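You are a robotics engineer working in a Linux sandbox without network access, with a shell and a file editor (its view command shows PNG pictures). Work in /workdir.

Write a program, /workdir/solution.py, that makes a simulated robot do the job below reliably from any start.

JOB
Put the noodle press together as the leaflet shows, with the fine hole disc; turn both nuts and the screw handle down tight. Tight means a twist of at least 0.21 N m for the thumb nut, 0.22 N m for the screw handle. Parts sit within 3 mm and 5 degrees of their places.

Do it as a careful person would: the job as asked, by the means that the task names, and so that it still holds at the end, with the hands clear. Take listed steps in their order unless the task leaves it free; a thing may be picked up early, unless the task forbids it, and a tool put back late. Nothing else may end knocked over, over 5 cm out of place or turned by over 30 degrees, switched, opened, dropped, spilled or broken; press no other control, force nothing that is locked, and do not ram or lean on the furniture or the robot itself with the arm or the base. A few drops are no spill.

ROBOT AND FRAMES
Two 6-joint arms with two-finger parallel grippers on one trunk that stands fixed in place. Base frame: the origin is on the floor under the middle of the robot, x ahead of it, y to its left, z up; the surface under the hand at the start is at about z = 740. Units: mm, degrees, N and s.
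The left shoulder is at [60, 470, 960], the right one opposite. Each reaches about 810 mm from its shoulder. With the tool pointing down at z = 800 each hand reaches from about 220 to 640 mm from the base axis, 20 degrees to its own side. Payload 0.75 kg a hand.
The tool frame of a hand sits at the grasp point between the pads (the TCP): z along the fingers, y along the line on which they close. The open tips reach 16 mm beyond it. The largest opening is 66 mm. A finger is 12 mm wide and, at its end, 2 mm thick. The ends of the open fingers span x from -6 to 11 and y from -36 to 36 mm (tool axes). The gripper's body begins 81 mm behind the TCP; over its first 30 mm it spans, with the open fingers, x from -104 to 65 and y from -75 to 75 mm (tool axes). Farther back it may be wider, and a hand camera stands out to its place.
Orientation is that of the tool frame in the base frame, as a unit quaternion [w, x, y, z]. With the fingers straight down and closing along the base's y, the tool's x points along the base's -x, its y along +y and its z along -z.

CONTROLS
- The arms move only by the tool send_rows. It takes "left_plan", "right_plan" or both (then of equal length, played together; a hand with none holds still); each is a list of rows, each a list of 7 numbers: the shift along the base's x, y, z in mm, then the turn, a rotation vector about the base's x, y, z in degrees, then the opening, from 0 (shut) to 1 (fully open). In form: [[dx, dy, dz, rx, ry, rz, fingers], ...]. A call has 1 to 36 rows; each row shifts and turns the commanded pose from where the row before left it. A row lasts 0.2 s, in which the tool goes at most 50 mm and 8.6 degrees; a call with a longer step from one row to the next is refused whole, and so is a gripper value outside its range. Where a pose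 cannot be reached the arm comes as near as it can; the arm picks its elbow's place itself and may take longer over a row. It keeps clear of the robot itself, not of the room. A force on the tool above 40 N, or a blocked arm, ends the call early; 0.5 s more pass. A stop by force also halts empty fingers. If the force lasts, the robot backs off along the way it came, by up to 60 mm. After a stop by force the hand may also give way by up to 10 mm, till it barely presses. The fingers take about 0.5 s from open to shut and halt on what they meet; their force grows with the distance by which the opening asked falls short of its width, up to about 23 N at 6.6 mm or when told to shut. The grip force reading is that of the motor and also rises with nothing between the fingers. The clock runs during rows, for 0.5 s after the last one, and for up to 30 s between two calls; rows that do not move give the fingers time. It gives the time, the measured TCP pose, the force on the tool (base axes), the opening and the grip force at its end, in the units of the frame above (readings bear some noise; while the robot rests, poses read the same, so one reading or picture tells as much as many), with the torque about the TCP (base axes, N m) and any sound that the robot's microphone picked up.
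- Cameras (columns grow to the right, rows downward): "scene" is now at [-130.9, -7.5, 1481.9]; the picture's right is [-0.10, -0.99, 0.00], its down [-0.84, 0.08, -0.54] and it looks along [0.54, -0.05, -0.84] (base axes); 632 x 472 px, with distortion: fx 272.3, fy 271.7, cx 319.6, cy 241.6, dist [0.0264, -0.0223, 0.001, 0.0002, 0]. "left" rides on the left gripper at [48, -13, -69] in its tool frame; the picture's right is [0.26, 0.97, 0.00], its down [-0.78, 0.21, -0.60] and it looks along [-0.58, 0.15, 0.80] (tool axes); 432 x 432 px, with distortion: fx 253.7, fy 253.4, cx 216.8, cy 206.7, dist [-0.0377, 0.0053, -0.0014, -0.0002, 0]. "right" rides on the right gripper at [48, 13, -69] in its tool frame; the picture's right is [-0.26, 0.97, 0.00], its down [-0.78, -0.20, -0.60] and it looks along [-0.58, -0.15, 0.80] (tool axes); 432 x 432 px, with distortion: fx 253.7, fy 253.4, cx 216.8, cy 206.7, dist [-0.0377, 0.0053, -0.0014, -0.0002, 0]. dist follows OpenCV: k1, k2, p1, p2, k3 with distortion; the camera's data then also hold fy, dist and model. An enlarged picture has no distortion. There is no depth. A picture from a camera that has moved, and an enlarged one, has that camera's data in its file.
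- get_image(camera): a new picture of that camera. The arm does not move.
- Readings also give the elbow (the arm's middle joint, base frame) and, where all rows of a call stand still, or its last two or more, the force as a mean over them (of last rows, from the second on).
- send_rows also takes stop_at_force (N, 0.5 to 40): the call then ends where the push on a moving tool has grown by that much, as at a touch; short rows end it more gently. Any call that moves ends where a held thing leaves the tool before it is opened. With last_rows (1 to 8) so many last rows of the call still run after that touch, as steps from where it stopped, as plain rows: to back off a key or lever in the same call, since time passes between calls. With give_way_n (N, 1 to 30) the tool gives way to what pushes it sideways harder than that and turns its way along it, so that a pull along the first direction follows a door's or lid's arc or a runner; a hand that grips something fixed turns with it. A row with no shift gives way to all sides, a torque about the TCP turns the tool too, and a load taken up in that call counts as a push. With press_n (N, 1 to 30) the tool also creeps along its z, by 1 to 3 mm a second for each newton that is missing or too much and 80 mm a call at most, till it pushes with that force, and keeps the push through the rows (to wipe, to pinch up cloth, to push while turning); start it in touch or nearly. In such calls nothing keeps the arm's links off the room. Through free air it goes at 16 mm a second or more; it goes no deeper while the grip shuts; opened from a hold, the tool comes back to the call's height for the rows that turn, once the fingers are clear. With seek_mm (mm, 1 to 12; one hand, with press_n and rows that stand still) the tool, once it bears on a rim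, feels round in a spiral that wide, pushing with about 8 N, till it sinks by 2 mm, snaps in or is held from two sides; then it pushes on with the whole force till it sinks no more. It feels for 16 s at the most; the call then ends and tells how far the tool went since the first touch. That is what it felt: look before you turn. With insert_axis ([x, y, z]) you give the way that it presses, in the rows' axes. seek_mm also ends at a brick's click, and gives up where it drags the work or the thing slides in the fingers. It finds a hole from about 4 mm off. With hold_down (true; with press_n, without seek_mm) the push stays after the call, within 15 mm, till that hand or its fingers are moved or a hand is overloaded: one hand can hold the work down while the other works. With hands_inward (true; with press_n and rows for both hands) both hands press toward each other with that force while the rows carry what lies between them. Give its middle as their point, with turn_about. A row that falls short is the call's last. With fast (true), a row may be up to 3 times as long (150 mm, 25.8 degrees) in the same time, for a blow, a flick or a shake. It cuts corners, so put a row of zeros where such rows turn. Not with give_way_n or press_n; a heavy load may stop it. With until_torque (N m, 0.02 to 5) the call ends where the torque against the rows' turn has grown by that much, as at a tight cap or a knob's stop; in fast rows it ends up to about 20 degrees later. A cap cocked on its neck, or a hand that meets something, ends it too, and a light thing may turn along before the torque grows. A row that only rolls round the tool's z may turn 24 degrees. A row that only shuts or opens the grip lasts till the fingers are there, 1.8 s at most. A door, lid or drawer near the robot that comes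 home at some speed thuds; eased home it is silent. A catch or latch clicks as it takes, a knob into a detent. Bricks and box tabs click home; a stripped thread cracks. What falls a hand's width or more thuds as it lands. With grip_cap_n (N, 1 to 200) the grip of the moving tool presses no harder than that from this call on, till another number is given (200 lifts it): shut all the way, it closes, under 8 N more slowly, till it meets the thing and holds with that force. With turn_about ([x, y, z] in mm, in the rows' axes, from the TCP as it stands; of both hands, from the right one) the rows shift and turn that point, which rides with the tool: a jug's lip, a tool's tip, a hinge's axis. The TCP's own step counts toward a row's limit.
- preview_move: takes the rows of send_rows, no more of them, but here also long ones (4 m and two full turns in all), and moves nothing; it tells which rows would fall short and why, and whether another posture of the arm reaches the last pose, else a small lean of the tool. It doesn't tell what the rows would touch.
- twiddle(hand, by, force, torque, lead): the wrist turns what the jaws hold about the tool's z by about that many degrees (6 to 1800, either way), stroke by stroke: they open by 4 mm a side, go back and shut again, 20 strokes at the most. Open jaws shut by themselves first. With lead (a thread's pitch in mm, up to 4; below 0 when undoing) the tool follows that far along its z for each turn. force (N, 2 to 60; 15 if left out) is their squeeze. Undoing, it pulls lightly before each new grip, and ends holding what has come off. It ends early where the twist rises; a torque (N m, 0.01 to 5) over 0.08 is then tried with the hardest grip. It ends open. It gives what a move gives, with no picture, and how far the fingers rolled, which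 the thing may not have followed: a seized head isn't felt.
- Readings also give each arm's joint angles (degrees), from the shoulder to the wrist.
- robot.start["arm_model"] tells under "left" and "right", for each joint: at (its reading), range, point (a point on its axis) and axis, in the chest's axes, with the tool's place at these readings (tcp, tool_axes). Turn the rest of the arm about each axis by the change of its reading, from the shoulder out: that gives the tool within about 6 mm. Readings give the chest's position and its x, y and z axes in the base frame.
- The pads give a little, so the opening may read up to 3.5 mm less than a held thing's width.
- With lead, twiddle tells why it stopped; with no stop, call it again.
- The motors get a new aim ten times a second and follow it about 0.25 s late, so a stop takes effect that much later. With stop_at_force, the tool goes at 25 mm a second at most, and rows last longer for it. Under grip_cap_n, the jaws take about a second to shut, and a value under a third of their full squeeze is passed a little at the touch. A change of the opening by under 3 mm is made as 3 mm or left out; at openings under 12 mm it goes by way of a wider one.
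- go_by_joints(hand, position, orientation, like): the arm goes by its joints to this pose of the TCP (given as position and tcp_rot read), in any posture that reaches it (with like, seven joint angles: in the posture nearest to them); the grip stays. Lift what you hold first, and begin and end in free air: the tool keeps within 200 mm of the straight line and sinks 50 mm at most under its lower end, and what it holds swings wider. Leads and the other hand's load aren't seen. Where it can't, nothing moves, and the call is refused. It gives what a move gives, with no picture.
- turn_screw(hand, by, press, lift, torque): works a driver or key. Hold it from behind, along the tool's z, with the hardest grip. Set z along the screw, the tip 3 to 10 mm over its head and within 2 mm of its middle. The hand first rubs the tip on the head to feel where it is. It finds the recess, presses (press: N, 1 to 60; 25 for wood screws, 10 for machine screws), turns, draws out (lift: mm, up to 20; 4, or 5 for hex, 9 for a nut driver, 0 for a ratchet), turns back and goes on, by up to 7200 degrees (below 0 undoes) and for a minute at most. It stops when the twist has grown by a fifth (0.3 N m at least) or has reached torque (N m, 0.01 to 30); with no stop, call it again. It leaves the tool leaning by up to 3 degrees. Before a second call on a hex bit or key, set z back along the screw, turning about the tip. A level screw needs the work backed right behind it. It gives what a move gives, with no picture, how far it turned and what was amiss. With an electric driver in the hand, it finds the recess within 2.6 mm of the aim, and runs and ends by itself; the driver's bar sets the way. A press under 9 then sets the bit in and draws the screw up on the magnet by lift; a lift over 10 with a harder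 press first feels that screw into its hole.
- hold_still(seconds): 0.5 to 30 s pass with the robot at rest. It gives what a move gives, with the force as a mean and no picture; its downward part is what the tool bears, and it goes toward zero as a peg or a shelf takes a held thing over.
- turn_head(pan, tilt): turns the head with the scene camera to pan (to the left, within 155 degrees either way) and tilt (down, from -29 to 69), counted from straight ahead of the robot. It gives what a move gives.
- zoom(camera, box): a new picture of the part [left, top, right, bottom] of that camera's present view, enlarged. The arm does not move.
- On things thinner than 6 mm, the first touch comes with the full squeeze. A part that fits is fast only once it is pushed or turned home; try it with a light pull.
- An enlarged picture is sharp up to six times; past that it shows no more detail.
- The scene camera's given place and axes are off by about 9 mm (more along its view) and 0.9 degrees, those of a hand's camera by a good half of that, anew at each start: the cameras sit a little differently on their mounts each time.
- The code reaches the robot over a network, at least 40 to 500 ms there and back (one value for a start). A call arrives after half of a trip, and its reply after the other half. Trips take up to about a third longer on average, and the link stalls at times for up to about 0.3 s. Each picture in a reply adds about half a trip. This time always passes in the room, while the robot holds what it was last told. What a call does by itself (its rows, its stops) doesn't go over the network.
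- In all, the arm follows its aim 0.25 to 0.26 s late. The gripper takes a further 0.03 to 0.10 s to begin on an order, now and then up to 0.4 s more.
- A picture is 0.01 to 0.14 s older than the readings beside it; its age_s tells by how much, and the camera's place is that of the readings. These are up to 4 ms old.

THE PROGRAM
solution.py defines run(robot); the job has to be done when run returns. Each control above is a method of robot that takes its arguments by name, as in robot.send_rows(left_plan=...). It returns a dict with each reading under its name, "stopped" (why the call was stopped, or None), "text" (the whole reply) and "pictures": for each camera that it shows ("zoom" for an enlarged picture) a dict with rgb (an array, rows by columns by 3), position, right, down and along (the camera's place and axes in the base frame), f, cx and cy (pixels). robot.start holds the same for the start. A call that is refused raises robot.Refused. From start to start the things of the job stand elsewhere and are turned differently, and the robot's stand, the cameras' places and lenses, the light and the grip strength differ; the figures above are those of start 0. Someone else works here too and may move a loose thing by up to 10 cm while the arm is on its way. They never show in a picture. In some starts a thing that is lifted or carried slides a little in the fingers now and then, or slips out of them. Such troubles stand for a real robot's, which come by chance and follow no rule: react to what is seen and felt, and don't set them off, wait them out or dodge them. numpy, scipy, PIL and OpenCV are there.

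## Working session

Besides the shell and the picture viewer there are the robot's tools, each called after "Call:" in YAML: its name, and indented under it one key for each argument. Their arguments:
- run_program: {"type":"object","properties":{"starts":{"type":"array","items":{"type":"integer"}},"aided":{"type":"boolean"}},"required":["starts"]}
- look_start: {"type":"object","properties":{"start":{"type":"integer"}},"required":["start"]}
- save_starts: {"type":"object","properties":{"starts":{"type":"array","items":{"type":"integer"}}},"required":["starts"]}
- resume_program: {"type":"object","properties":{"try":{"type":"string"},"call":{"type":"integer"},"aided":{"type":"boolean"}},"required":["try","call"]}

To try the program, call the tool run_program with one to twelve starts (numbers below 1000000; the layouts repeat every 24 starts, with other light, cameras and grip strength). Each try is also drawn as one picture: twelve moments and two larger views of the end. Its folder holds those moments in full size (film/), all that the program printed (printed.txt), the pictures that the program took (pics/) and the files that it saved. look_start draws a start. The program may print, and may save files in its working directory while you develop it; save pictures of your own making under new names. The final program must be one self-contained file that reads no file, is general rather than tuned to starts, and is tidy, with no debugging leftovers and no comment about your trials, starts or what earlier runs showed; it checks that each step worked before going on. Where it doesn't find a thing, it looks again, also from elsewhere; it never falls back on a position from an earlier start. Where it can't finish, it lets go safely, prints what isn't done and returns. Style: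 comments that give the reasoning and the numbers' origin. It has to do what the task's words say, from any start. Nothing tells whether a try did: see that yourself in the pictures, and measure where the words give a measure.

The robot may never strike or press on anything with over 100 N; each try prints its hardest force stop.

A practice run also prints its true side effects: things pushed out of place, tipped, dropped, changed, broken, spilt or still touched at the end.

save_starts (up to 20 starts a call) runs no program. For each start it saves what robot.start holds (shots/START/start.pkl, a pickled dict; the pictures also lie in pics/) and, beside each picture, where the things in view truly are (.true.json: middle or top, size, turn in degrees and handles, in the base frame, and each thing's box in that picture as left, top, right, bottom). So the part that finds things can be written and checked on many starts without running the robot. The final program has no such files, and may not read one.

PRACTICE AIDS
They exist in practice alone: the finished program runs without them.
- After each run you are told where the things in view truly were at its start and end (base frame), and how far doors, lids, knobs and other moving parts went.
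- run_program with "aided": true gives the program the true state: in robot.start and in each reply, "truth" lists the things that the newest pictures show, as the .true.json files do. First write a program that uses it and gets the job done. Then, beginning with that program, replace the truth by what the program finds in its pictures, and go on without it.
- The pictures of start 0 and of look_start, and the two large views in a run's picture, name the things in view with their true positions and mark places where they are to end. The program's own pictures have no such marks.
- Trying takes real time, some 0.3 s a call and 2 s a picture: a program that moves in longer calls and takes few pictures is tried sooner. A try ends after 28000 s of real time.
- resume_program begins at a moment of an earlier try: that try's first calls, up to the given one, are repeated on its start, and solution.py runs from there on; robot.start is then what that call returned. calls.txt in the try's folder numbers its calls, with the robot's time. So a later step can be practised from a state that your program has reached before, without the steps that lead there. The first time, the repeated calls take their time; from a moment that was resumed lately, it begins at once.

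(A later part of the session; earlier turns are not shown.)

```bash
cd /workdir && ls -la src dev tools && wc -l src/*
```

```text
dev:
total 140
drwxr-xr-x 2 agent agent  4096 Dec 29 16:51 .
drwxr-xr-x 9 agent agent  4096 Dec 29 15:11 ..
-rw-r--r-- 1 agent agent  3263 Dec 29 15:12 arm1.py
-rw-r--r-- 1 agent agent  1853 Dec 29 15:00 base0.py
-rw-r--r-- 1 agent agent  1889 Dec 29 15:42 calB.py
-rw-r--r-- 1 agent agent  1704 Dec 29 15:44 calB2.py
-rw-r--r-- 1 agent agent  6061 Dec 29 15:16 dims.py
-rw-r--r-- 1 agent agent  1094 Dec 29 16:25 draw.py
-rw-r--r-- 1 agent agent  2670 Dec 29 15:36 expB.py
-rw-r--r-- 1 agent agent  1703 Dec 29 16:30 expC.py
-rw-r--r-- 1 agent agent  1484 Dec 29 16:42 expD.py
-rw-r--r-- 1 agent agent   638 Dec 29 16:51 expE.py
-rw-r--r-- 1 agent agent  1710 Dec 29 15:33 fing.py
-rw-r--r-- 1 agent agent  2081 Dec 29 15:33 fing2.py
-rw-r--r-- 1 agent agent  3553 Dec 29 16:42 harness.py
-rw-r--r-- 1 agent agent  1058 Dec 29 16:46 lagfit.py
-rw-r--r-- 1 agent agent  2734 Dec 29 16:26 offl.py
-rw-r--r-- 1 agent agent 10502 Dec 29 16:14 old_40_fit.py
-rw-r--r-- 1 agent agent 41172 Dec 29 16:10 scn.pkl
-rw-r--r-- 1 agent agent  2650 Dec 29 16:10 scn.py
-rw-r--r-- 1 agent agent   769 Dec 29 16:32 show.py
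-rw-r--r-- 1 agent agent   168 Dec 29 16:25 tools.py

src:
total 104
drwxr-xr-x 2 agent agent  4096 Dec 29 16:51 .
drwxr-xr-x 9 agent agent  4096 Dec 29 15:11 ..
-rw-r--r-- 1 agent agent  2176 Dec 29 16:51 10_geom.py
-rw-r--r-- 1 agent agent  7585 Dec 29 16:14 20_shape.py
-rw-r--r-- 1 agent agent  9709 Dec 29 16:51 30_parts.py
-rw-r--r-- 1 agent agent 11501 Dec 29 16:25 40_fit.py
-rw-r--r-- 1 agent agent  2334 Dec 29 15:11 50_kin.py
-rw-r--r-- 1 agent agent  7206 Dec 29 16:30 55_belief.py
-rw-r--r-- 1 agent agent  2188 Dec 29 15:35 60_room.py
-rw-r--r-- 1 agent agent  9543 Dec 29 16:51 70_arm.py
-rw-r--r-- 1 agent agent  4480 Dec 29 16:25 75_find.py
-rw-r--r-- 1 agent agent  7770 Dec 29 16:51 80_rig.py
-rw-r--r-- 1 agent agent  5763 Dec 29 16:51 85_plan.py
-rw-r--r-- 1 agent agent  5854 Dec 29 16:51 90_job.py

tools:
total 16
drwxr-xr-x 2 agent agent 4096 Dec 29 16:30 .
drwxr-xr-x 9 agent agent 4096 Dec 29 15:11 ..
-rwxr-xr-x 1 agent agent  273 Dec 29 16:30 build.sh
-rw-r--r-- 1 agent agent  562 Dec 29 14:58 mont.py
   99 src/10_geom.py
  145 src/20_shape.py
  212 src/30_parts.py
  212 src/40_fit.py
   46 src/50_kin.py
  152 src/55_belief.py
   40 src/60_room.py
  196 src/70_arm.py
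   77 src/75_find.py
  146 src/80_rig.py
  117 src/85_plan.py
  136 src/90_job.py
 1578 total
```

```bash
cd /workdir && cat src/10_geom.py src/20_shape.py src/30_parts.py
```

```text
import collections
import functools
import itertools

import cv2
import numpy as np
from scipy.spatial import ConvexHull
from scipy.spatial.distance import cdist
from scipy.spatial.transform import Rotation

UP = np.array([0.0, 0.0, 1.0])
TABLE = 740.0  # height of the work surface, from the task


# ---------------------------------------------------------------- poses (4 x 4, mm and degrees)

def rot(vector):
    return cv2.Rodrigues(np.radians(np.asarray(vector, float)))[0]


def turn_of(matrix):
    return Rotation.from_matrix(matrix[:3, :3]).as_rotvec(degrees=True)


def pose(place=(0, 0, 0), turn=(0, 0, 0)):
    out = np.eye(4)
    out[:3, :3] = turn if np.ndim(turn) == 2 else rot(turn)
    out[:3, 3] = place
    return out


def upright(x, y, z, yaw=0.0):
    return pose((x, y, z), (0, 0, yaw))


def inv(t):
    return pose(-t[:3, :3].T @ t[:3, 3], t[:3, :3].T)


def apply(t, points):
    return np.asarray(points, float) @ t[:3, :3].T + t[:3, 3]


def shifted(t, by):
    return pose(t[:3, 3] + by, t[:3, :3])


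def unit(v):
    v = np.asarray(v, float)
    return v / np.maximum(np.linalg.norm(v, axis=-1, keepdims=True), 1e-12)


def norm(v):
    return float(np.linalg.norm(v))


def wrap(angle, period=360.0):
    return (angle + period / 2) % period - period / 2


def bearing(v):
    return float(np.degrees(np.arctan2(v[1], v[0])))


def yaw_of(t):
    return bearing(t[:3, 0])


def swing(a, b):
    """The least turn that takes direction a to direction b."""
    a, b = unit(a), unit(b)
    axis = np.cross(a, b)
    return unit(axis) * np.degrees(np.arctan2(norm(axis), a @ b))


def tilt_of(t):
    return norm(swing(t[:3, 2], UP))


def gap(a, b):
    """Shift and turn, in base axes, from pose a to pose b."""
    return np.r_[b[:3, 3] - a[:3, 3], turn_of(b[:3, :3] @ a[:3, :3].T)]


def nudged(t, by):
    return pose(t[:3, 3] + by[:3], rot(by[3:]) @ t[:3, :3])


def lever(arm):
    """Takes a small shift and turn about one point to the same about a point that lies arm farther."""
    out = np.eye(6)
    out[:3, 3:] = np.radians(np.cross(np.eye(3), arm)).T
    return out


def both_turned(t):
    return np.kron(np.eye(2), t[:3, :3])


# ---------------------------------------------------------------- shapes: edges to look for, solids that hide them

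class Shape:
    """Edge samples and solids of one rigid thing, in its own frame.

    A sample has a point, a tangent, the normals of the two faces that meet there, the radius by which
    the edge is rounded, and weights for when it shows as an outline and as a crease.
    """

    def __init__(self, step=1.5):
        self.step = step
        self.rows = []
        self.cones = np.zeros((0, 6))
        self.hulls = []
        self.group = 0

    def _add(self, points, tangent, n1, n2, radius, outline, crease, smear=0.0):
        self.group += 1
        columns = [points, tangent, n1, n2]
        count = len(points)
        extra = [np.broadcast_to(v, count)[:, None] for v in (radius, outline, crease, smear, self.group)]
        self.rows.append(np.hstack([np.broadcast_to(c, (count, 3)) for c in columns] + extra))

    def _along(self, a, b, count=None):
        a, b = np.asarray(a, float), np.asarray(b, float)
        count = count or max(2, int(norm(np.round(b - a)) / self.step))
        return a + (b - a) * ((np.arange(count) + 0.5) / count)[:, None]

    def line(self, a, b, n1, n2, radius=0.0, outline=1.0, crease=0.0):
        self._add(self._along(a, b), unit(np.subtract(b, a)), unit(n1), unit(n2), radius, outline, crease)

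    def rod(self, a, b, radius, weight=1.0, smear=0.0):
        """The two outlines of a round rod; smear averages the picture along it, over a thread's pitch."""
        for side in (1, -1):
            self._add(self._along(a, b), side * unit(np.subtract(b, a)), 0, 0, radius, weight, 0, smear)

    def circle(self, at, r, z, n1, n2, radius=0.0, outline=1.0, crease=0.0):
        count = max(12, int(2 * np.pi * round(r) / self.step))
        angle = np.arange(count) * 2 * np.pi / count
        out = np.c_[np.cos(angle), np.sin(angle), np.zeros(count)]
        normals = [out * n[0] + UP * n[1] for n in (unit(n1), unit(n2))]
        self._add(out * r + (*at, z), np.cross(UP, out), *normals, radius, outline, crease)

    def turned(self, profile, at=(0, 0), closed=False):
        """A lathed solid. The profile runs anticlockwise in (r, z): (r, z, outline weight, crease weight)."""
        corners = np.array([p[:2] for p in profile], float)
        ends = np.roll(corners, -1, 0)
        normals = unit((ends - corners)[:, ::-1] * (1, -1))
        last = len(profile) if closed else len(profile) - 1
        for i, (r, z, outline, crease) in enumerate(profile):
            if (closed or 0 < i < last) and (outline or crease):
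                self.circle(at, r, z, normals[i - 1], normals[i], 0, outline, crease)
            if i < last:
                self.cones = np.vstack([self.cones, (*at, r, z, *ends[i])])

    def solid(self, points):
        self.hulls.append(ConvexHull(np.asarray(points, float)).equations)

    def box(self, low, high, radius=0.0, top=0.0, bottom=1.0, sides=0.0):
        """A box with rounded edges; top and sides weigh its creases, bottom its lower outline."""
        low, high = np.add(low, radius, dtype=float), np.subtract(high, radius, dtype=float)
        axes = np.eye(3)
        self.hulls.append(np.r_[np.c_[axes, -high], np.c_[-axes, low]])
        for k in range(3):
            i, j = (k + 1) % 3, (k + 2) % 3
            for si, sj in itertools.product((-1, 1), repeat=2):
                a = low.copy()
                a[i], a[j] = (low, high)[si > 0][i], (low, high)[sj > 0][j]
                b = a.copy()
                b[k] = high[k]
                below = k < 2 and a[2] == low[2]
                self.line(a, b, si * axes[i], sj * axes[j], radius, bottom if below else 1.0,
                          sides if k == 2 else 0.0 if below else top)

    def done(self):
        rows = np.vstack(self.rows)
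        self.point, self.tangent, self.n1, self.n2 = (rows[:, i:i + 3] for i in (0, 3, 6, 9))
        self.radius, self.outline, self.crease, self.smear, self.group = rows[:, 12:].T
        self.smooth = ~self.n1.any(1)
        low = (self.point - self.radius[:, None]).min(0)
        high = (self.point + self.radius[:, None]).max(0)
        self.middle, self.size = (low + high) / 2, norm(high - low)
        return self

    def edges(self, eye, which=slice(None)):
        """Where the samples lie as seen from eye, their weights, and a way out of the solid from each."""
        point, n1, n2 = self.point[which], self.n1[which], self.n2[which]
        radius, smooth = self.radius[which], self.smooth[which]
        view = unit(eye - point)
        side = unit(np.cross(self.tangent[which], view))
        side *= np.where(smooth | ((side * (n1 + n2)).sum(1) > 0), 1, -1)[:, None]
        # A sight line grazes a round edge a little before its middle.
        across = np.linalg.norm(np.cross(self.tangent[which], eye - point), axis=1)
        lead = np.clip(radius / np.maximum(across, 1e-6), 0, 0.9)[:, None]
        toward = unit(view - self.tangent[which] * (view * self.tangent[which]).sum(1, keepdims=True))
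        side = side * np.sqrt(1 - lead ** 2) + toward * lead
        f1, f2 = (n1 * view).sum(1), (n2 * view).sum(1)
        outline = smooth | (f1 * f2 < 0)
        crease = (f1 > 0.03) & (f2 > 0.03)
        out = np.where(outline[:, None], side, unit(n1 + n2))
        weight = np.where(outline, self.outline[which], np.where(crease, self.crease[which], 0))
        return point + out * radius[:, None], weight, out

    def hides(self, points, eye):
        """Whether this shape lies between each of the points and the eye (all in its own frame)."""
        ray = eye - points
        hit = np.zeros(len(points), bool)
        with np.errstate(divide="ignore", invalid="ignore"):
            for planes in self.hulls:
                rate = ray @ planes[:, :3].T
                t = -(points @ planes[:, :3].T + planes[:, 3]) / np.where(rate == 0, 1e-12, rate)
                enter = np.where(rate < 0, t, 0).max(1).clip(0)
                hit |= enter < np.where(rate >= 0, t, 1).min(1).clip(None, 1)
            if len(self.cones):
                cx, cy, r0, z0, r1, z1 = self.cones.T
                x, y, z = points[:, :1] - cx, points[:, 1:2] - cy, points[:, 2:]
                dx, dy, dz = ray[:, :1], ray[:, 1:2], ray[:, 2:]
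                flat = abs(z1 - z0) < 1e-6
                t = (z0 - z) / dz
                r = np.hypot(x + t * dx, y + t * dy)
                hit |= (flat & (t > 0) & (t < 1) & ((r - r0) * (r - r1) < 0)).any(1)
                slope = np.where(flat, 0, (r1 - r0) / np.where(flat, 1, z1 - z0))
                r, dr = r0 + slope * (z - z0), slope * dz
                a, b, c = dx * dx + dy * dy - dr * dr, x * dx + y * dy - r * dr, x * x + y * y - r * r
                root = np.sqrt(b * b - a * c)
                for t in ((-b - root) / a, (-b + root) / a):
                    height = z + t * dz
                    hit |= (~flat & (t > 0) & (t < 1) & ((height - z0) * (height - z1) < 0)).any(1)
        return hit


class Balls:
    """A rough outline of an arm, for what it hides."""

    def __init__(self, balls):
        self.balls, self.middle = balls, balls[:, :3].mean(0)
        self.size = 2 * (np.linalg.norm(balls[:, :3] - self.middle, axis=1) + balls[:, 3]).max()

    def hides(self, points, eye):
        ray, centres = points - eye, self.balls[:, :3] - eye
        along = unit(ray) @ centres.T
        within = (centres ** 2).sum(1) - along ** 2 < self.balls[:, 3] ** 2
        return (within & (along > 0) & (along < np.linalg.norm(ray, axis=1)[:, None])).any(1)


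# ---------------------------------------------------------------- the things of the job (sizes measured in pictures)

def can(r, z0, z1, x=0.0, wall=np.inf):
    """A block of bulk, for keeping clear: centre, half sizes, corner radius, wall thickness."""
    return x, 0, (z0 + z1) / 2, 0, 0, (z1 - z0) / 2, r, wall


def slab(low, high):
    return (*np.add(low, high) / 2, *np.subtract(high, low) / 2, 0, np.inf)


def ring_of(r, z, count=8, x=0.0):
    angle = np.arange(count) * 2 * np.pi / count
    return np.c_[x + r * np.cos(angle), r * np.sin(angle), np.full(count, z)]


def grid(xs, ys, zs):
    return np.array(list(itertools.product(xs, ys, zs)), float)


class Kind:
    """A kind of thing: its edges, its bulk, spots that show its colour, how it lies on the table, and the
    turn after which it looks the same (0 for a round thing)."""

    def __init__(self, name, shape, bulk, spots, period=0, rest=pose()):
        self.name, self.shape, self.spots, self.period, self.rest = name, shape.done(), spots, period, rest
        self.bulk, self.yaws = np.array(bulk, float), (0, max(period, 1), 6)
        self.balls = np.vstack([self._skin(*block) for block in self.bulk])

    @staticmethod
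    def _skin(x, y, z, hx, hy, hz, r, _):
        """Points (as balls of no radius) on the outside of one block."""
        def steps(half):
            return np.linspace(-half, half, int(half / 9) + 2)
        if r:
            points = np.vstack([ring_of(r, h, int(r / 3) + 6) for h in steps(hz)])
        else:
            points = grid(steps(hx), steps(hy), steps(hz))
        return np.c_[points + (x, y, z), np.zeros(len(points))]

    def lying(self, x, y, yaw=0.0):
        return upright(x, y, TABLE, yaw) @ self.rest


STUD, STUD_TOP, RING_TOP = 75.0, 220.0, 90.0


def frame_kind():
    s, bulk = Shape(), [slab((-95, -65, 0), (95, 65, 12)), can(33, 70, RING_TOP, wall=5)]
    s.box((-95, -65, 0), (95, 65, 12), 3, bottom=0.5)
    for x in (-STUD, STUD):
        s.rod((x, 0, 21), (x, 0, 190), 7)
        s.rod((x, 0, 191), (x, 0, 218), 3.7, 0.6, 2.5)
        s.turned([(11, 12, 0, 0), (11, 18, 0.3, 0), (7, 20, 0, 0), (7, 190, 1, 0.3), (3.6, 190, 0, 0),
                  (3.6, 219, 0, 0), (3.3, STUD_TOP, 1, 0.3), (0, STUD_TOP, 0, 0)], (x, 0))
        near, far = sorted(np.sign(x) * np.array([31, 86]))
        s.box((near, -11, 70), (far, 11, 82), 2)
        bulk += [can(7, 12, 190, x), can(4, 190, STUD_TOP, x), can(11, 12, 18, x), slab((near, -11, 70), (far, 11, 82))]
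    s.turned([(19, 70, 1, 0), (33, 70, 1, 0), (33, RING_TOP, 1, 0.5), (28.4, RING_TOP, 1, 0.5), (26.3, 74, 0, 0.3),
              (19, 74, 1, 0.3)], closed=True)
    s.rod((0, 0, 70), (0, 0, RING_TOP), 33)
    return Kind("frame", s, bulk, {"green": grid((-85, -45, 0, 45, 85), (-55, -30, 30, 55), (12,))}, 180)


def dish_kind():
    s = Shape()
    s.turned([(0, 0, 0, 0), (41.1, 0, 1, 0), (50.15, 15.9, 1, 0), (50.3, 17, 1, 0.5), (47.2, 17, 1, 1),
              (40.4, 1.2, 0, 1), (0, 1.2, 0, 0)])
    return Kind("dish", s, [can(50.3, 0, 17, wall=9)], {"grey": np.r_[ring_of(44, 9, 12), ring_of(20, 1)]})


def disc_kind():
    s = Shape(1.0)
    s.turned([(0, 0, 0, 0), (23.7, 0, 1, 0), (25.5, 1.8, 1, 0), (25.5, 2.4, 1, 0), (24.9, 3, 1, 0), (0, 3, 0, 0)])
    # Both discs lie on stands 12 mm high.
    return Kind("disc", s, [can(25.5, 0, 3)], {"brass": ring_of(21.5, 3, 12)}, rest=pose((0, 0, 12)))


def stand_kind():
    s = Shape()
    s.turned([(0, 0, 0, 0), (18, 0, 1, 0), (18, 12, 1, 0), (0, 12, 0, 0)])
    return Kind("stand", s, [can(18, 0, 12)], {})


def barrel_kind():
    s = Shape()
    s.turned([(21.5, 0, 1, 0), (24, 0, 1, 0), (25, 1, 1, 0), (25, 58.5, 1, 0), (23.5, 60, 1, 0), (21.5, 60, 1, 1)],
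             closed=True)
    s.rod((0, 0, 2), (0, 0, 58), 25)
    return Kind("barrel", s, [can(25, 0, 60, wall=3.5)], {"brass": np.r_[ring_of(20, 8), ring_of(20, 28)]})


def piston_kind():
    s = Shape(1.0)
    s.turned([(0, 0, 0, 0), (19.9, 0, 1, 0), (20.9, 1, 1, 0), (20.9, 19, 1, 0), (19.9, 20, 1, 0), (8.9, 20, 0, 0.4),
              (8.9, 74, 1, 0), (7.9, 75, 1, 0.3), (0, 75, 0, 0)])
    s.rod((0, 0, 2), (0, 0, 18), 20.9)
    s.rod((0, 0, 20), (0, 0, 73), 8.9)
    return Kind("piston", s, [can(20.9, 0, 20), can(8.9, 20, 75)],
                {"grey": np.r_[ring_of(16, 10), grid((0,), (0,), (35, 45, 55, 65))]})


def bar_kind():
    s = Shape()
    s.box((-92, -15, 0), (92, 15, 14), 0.2, top=0.3, bottom=0.6)
    for x in (-STUD, STUD):
        s.circle((x, 0), 4.75, 14, (0, 1), (-1, 0), 0, 1, 1)
    s.turned([(14, 14, 0, 1), (14, 22, 1, 0.3), (8.4, 22, 1, 0.5), (6.4, 20, 0, 0), (0, 20, 0, 0)])
    s.rod((0, 0, 15), (0, 0, 21), 14)
    return Kind("bar", s, [slab((-92, -15, 0), (92, 15, 14)), can(14, 14, 22)],
                {"green": grid((-86, -60, -45, -30, 30, 45, 60, 86), (-8, 8), (10,)), "brass": ring_of(11, 22, 6)}, 180)


def nut_kind():
    s = Shape(0.8)
    s.turned([(4.3, 0, 0, 0), (9.6, 0, 1, 0), (9.6, 4.4, 0, 0), (14.83, 4.4, 0.6, 0), (14.83, 14.9, 0.6, 0),
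              (13.7, 16, 0.6, 0), (4.3, 16, 1, 1)], closed=True)
    s.rod((0, 0, 4.4), (0, 0, 15), 14.9)
    return Kind("nut", s, [can(15, 4.4, 16), can(9.6, 0, 4.4)], {"brass": ring_of(10, 16)})


def screw_kind():
    s = Shape(1.0)
    s.box((-31, -9, 81), (31, 9, 99), 6)
    s.turned([(0, 0, 0, 0), (4, 0, 1, 0), (5, 1.5, 0, 0), (5, 57, 0, 0), (11, 57, 1, 0.5), (11, 63, 1, 0.5),
              (7, 63, 0, 0.3), (7, 83, 0, 0)])
    s.rod((0, 0, 3), (0, 0, 55), 5.56, 0.6, 4)
    s.rod((0, 0, 57), (0, 0, 63), 11)
    s.rod((0, 0, 63), (0, 0, 81), 7)
    # Lying, it rests on collar and handle, so its tip points 3 degrees up.
    return Kind("screw", s, [can(6, 0, 57), can(11, 57, 63), can(7, 63, 81), slab((-31, -9, 81), (31, 9, 99))],
                {"red": grid((-24, -12, 0, 12, 24), (0,), (87, 93)), "grey": grid((0,), (0,), (10, 25, 40, 60))},
                360, pose((0, 60, 14.1), (93, 0, 0)))


def block_kind():
    s = Shape()
    s.box((-20, -20, 0), (20, 20, 58), 0.3, top=0.4, sides=0.3)
    s.circle((0, 0), 7.5, 58, (0, 1), (-1, 0), 0, 1, 1)
    return Kind("block", s, [slab((-20, -20, 0), (20, 20, 58))],
                {"brass": np.r_[ring_of(15, 58), ring_of(15, 12)]}, 90)


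def leaflet_kind():
    """The leaning board, in its own plane: its rim, the printed grid and the dark view from above."""
    s = Shape(4.0)
    s.box((-210, 0, -2), (210, 302, 0), top=1.0)
    lines = [((x, 7), (x, 271)) for x in np.linspace(-201, 201, 6)] + [((-201, y), (201, y)) for y in (7, 139, 271)]
    patch = [(123.4, 38.7), (196.3, 38.7), (196.3, 87.8), (123.4, 87.8)]
    for weight, edges in ((0.4, lines), (1.0, zip(patch, patch[1:] + patch[:1]))):
        for a, b in edges:
            s.line((*a, 0), (*b, 0), UP, UP, 0, 0, weight)
    return Kind("leaflet", s, [slab((-210, 0, -25), (210, 302, 0))], {"green": grid((130, 142, 178, 190), (44, 82), (0,))},
                360, pose((0, -94, 1), (61, 0, 0)))


FRAME, DISH, DISC, STAND, BARREL, PISTON, BAR, NUT, SCREW, BLOCK, LEAFLET = (make() for make in (
    frame_kind, dish_kind, disc_kind, stand_kind, barrel_kind, piston_kind, bar_kind, nut_kind, screw_kind,
    block_kind, leaflet_kind))
LEAFLET.yaws = (-120, -59, 2)  # it faces the robot


# ---------------------------------------------------------------- the gripper (tool axes)

WIDEST, TIP = 66.0, 16.0


def finger_section(z, opening):
    """x range, inner and outer y of a finger at depth z. The fingers are wedges whose tips meet first."""
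    back = TIP - z
    inner = opening / 2 - 0.1 + 0.103 * back
    return -1.8 - 0.371 * back, 8.2 + 0.17 * back, inner, inner + 1.9 + 0.447 * back


@functools.lru_cache(64)
def jaws(opening):
    """The fingers as the hand's camera sees them."""
    s = Shape(0.7)
    for side in (-1, 1):
        def corner(z, which):
            low, high, inner, outer = finger_section(z, opening)
            x, y = ((high - 0.02 * (TIP - z), inner), (low, inner), (high + 0.02 * (TIP - z) - 0.2, outer), (low, outer))[which]
            return x, side * y, z
        inside, outside, front, back = (0, -side, -0.1), (0, side, 0.35), (1, 0, 0.2), (-1, 0, 0.35)
        s.line(corner(TIP, 0), corner(-29, 0), inside, front)
        s.line(corner(TIP, 1), corner(-39, 1), inside, back)
        s.line(corner(TIP, 2), corner(-19, 2), outside, front)
        s.line(corner(TIP, 0), corner(TIP, 1), inside, UP)
        s.line(corner(TIP, 0), corner(TIP, 2), front, UP)
        s.solid([corner(z, k) for z in (TIP, -52) for k in range(4)])
        s.solid([corner(z, k) for z in (-36, -75) for k in range(4)]
                + [(30, side * y, -52) for y in finger_section(-52, opening)[2:]])
    return s.done()


@functools.lru_cache(64)
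def hand_balls(hand, opening):
    """Balls (x, y, z, radius) that fill the fingers, and those that fill the rest of the hand."""
    fingers = []
    for z in (15, 9, 2, -7, -18, -30, -42, -54, -68):
        low, high, inner, outer = finger_section(max(z, -56), opening)
        r = min((outer - inner) / 2, 1 + (TIP - z) / 4)
        high = 29 if z < -45 else high  # near its root the finger bulges toward the camera
        fingers += [(x, side * (inner + outer) / 2, z, r) for side in (-1, 1)
                    for x in np.linspace(low + 0.7 * r, high - 0.7 * r, 3)]
    body = [(x, y, -95, 17) for x in (-21, 11) for y in np.linspace(-62, 62, 8)]
    body += [(52, 16 if hand == "right" else -16, -93, 17), (32, 0, -98, 14),  # the hand's camera on its stalk
             (-96, 0, -121, 27), (-80, 0, -138, 27), (-50, 0, -135, 20),  # the housing opposite
             (-8, 0, -130, 38), (0, 0, -165, 33), (0, 0, -200, 38)]
    return np.array(fingers), np.array(body, float)
```

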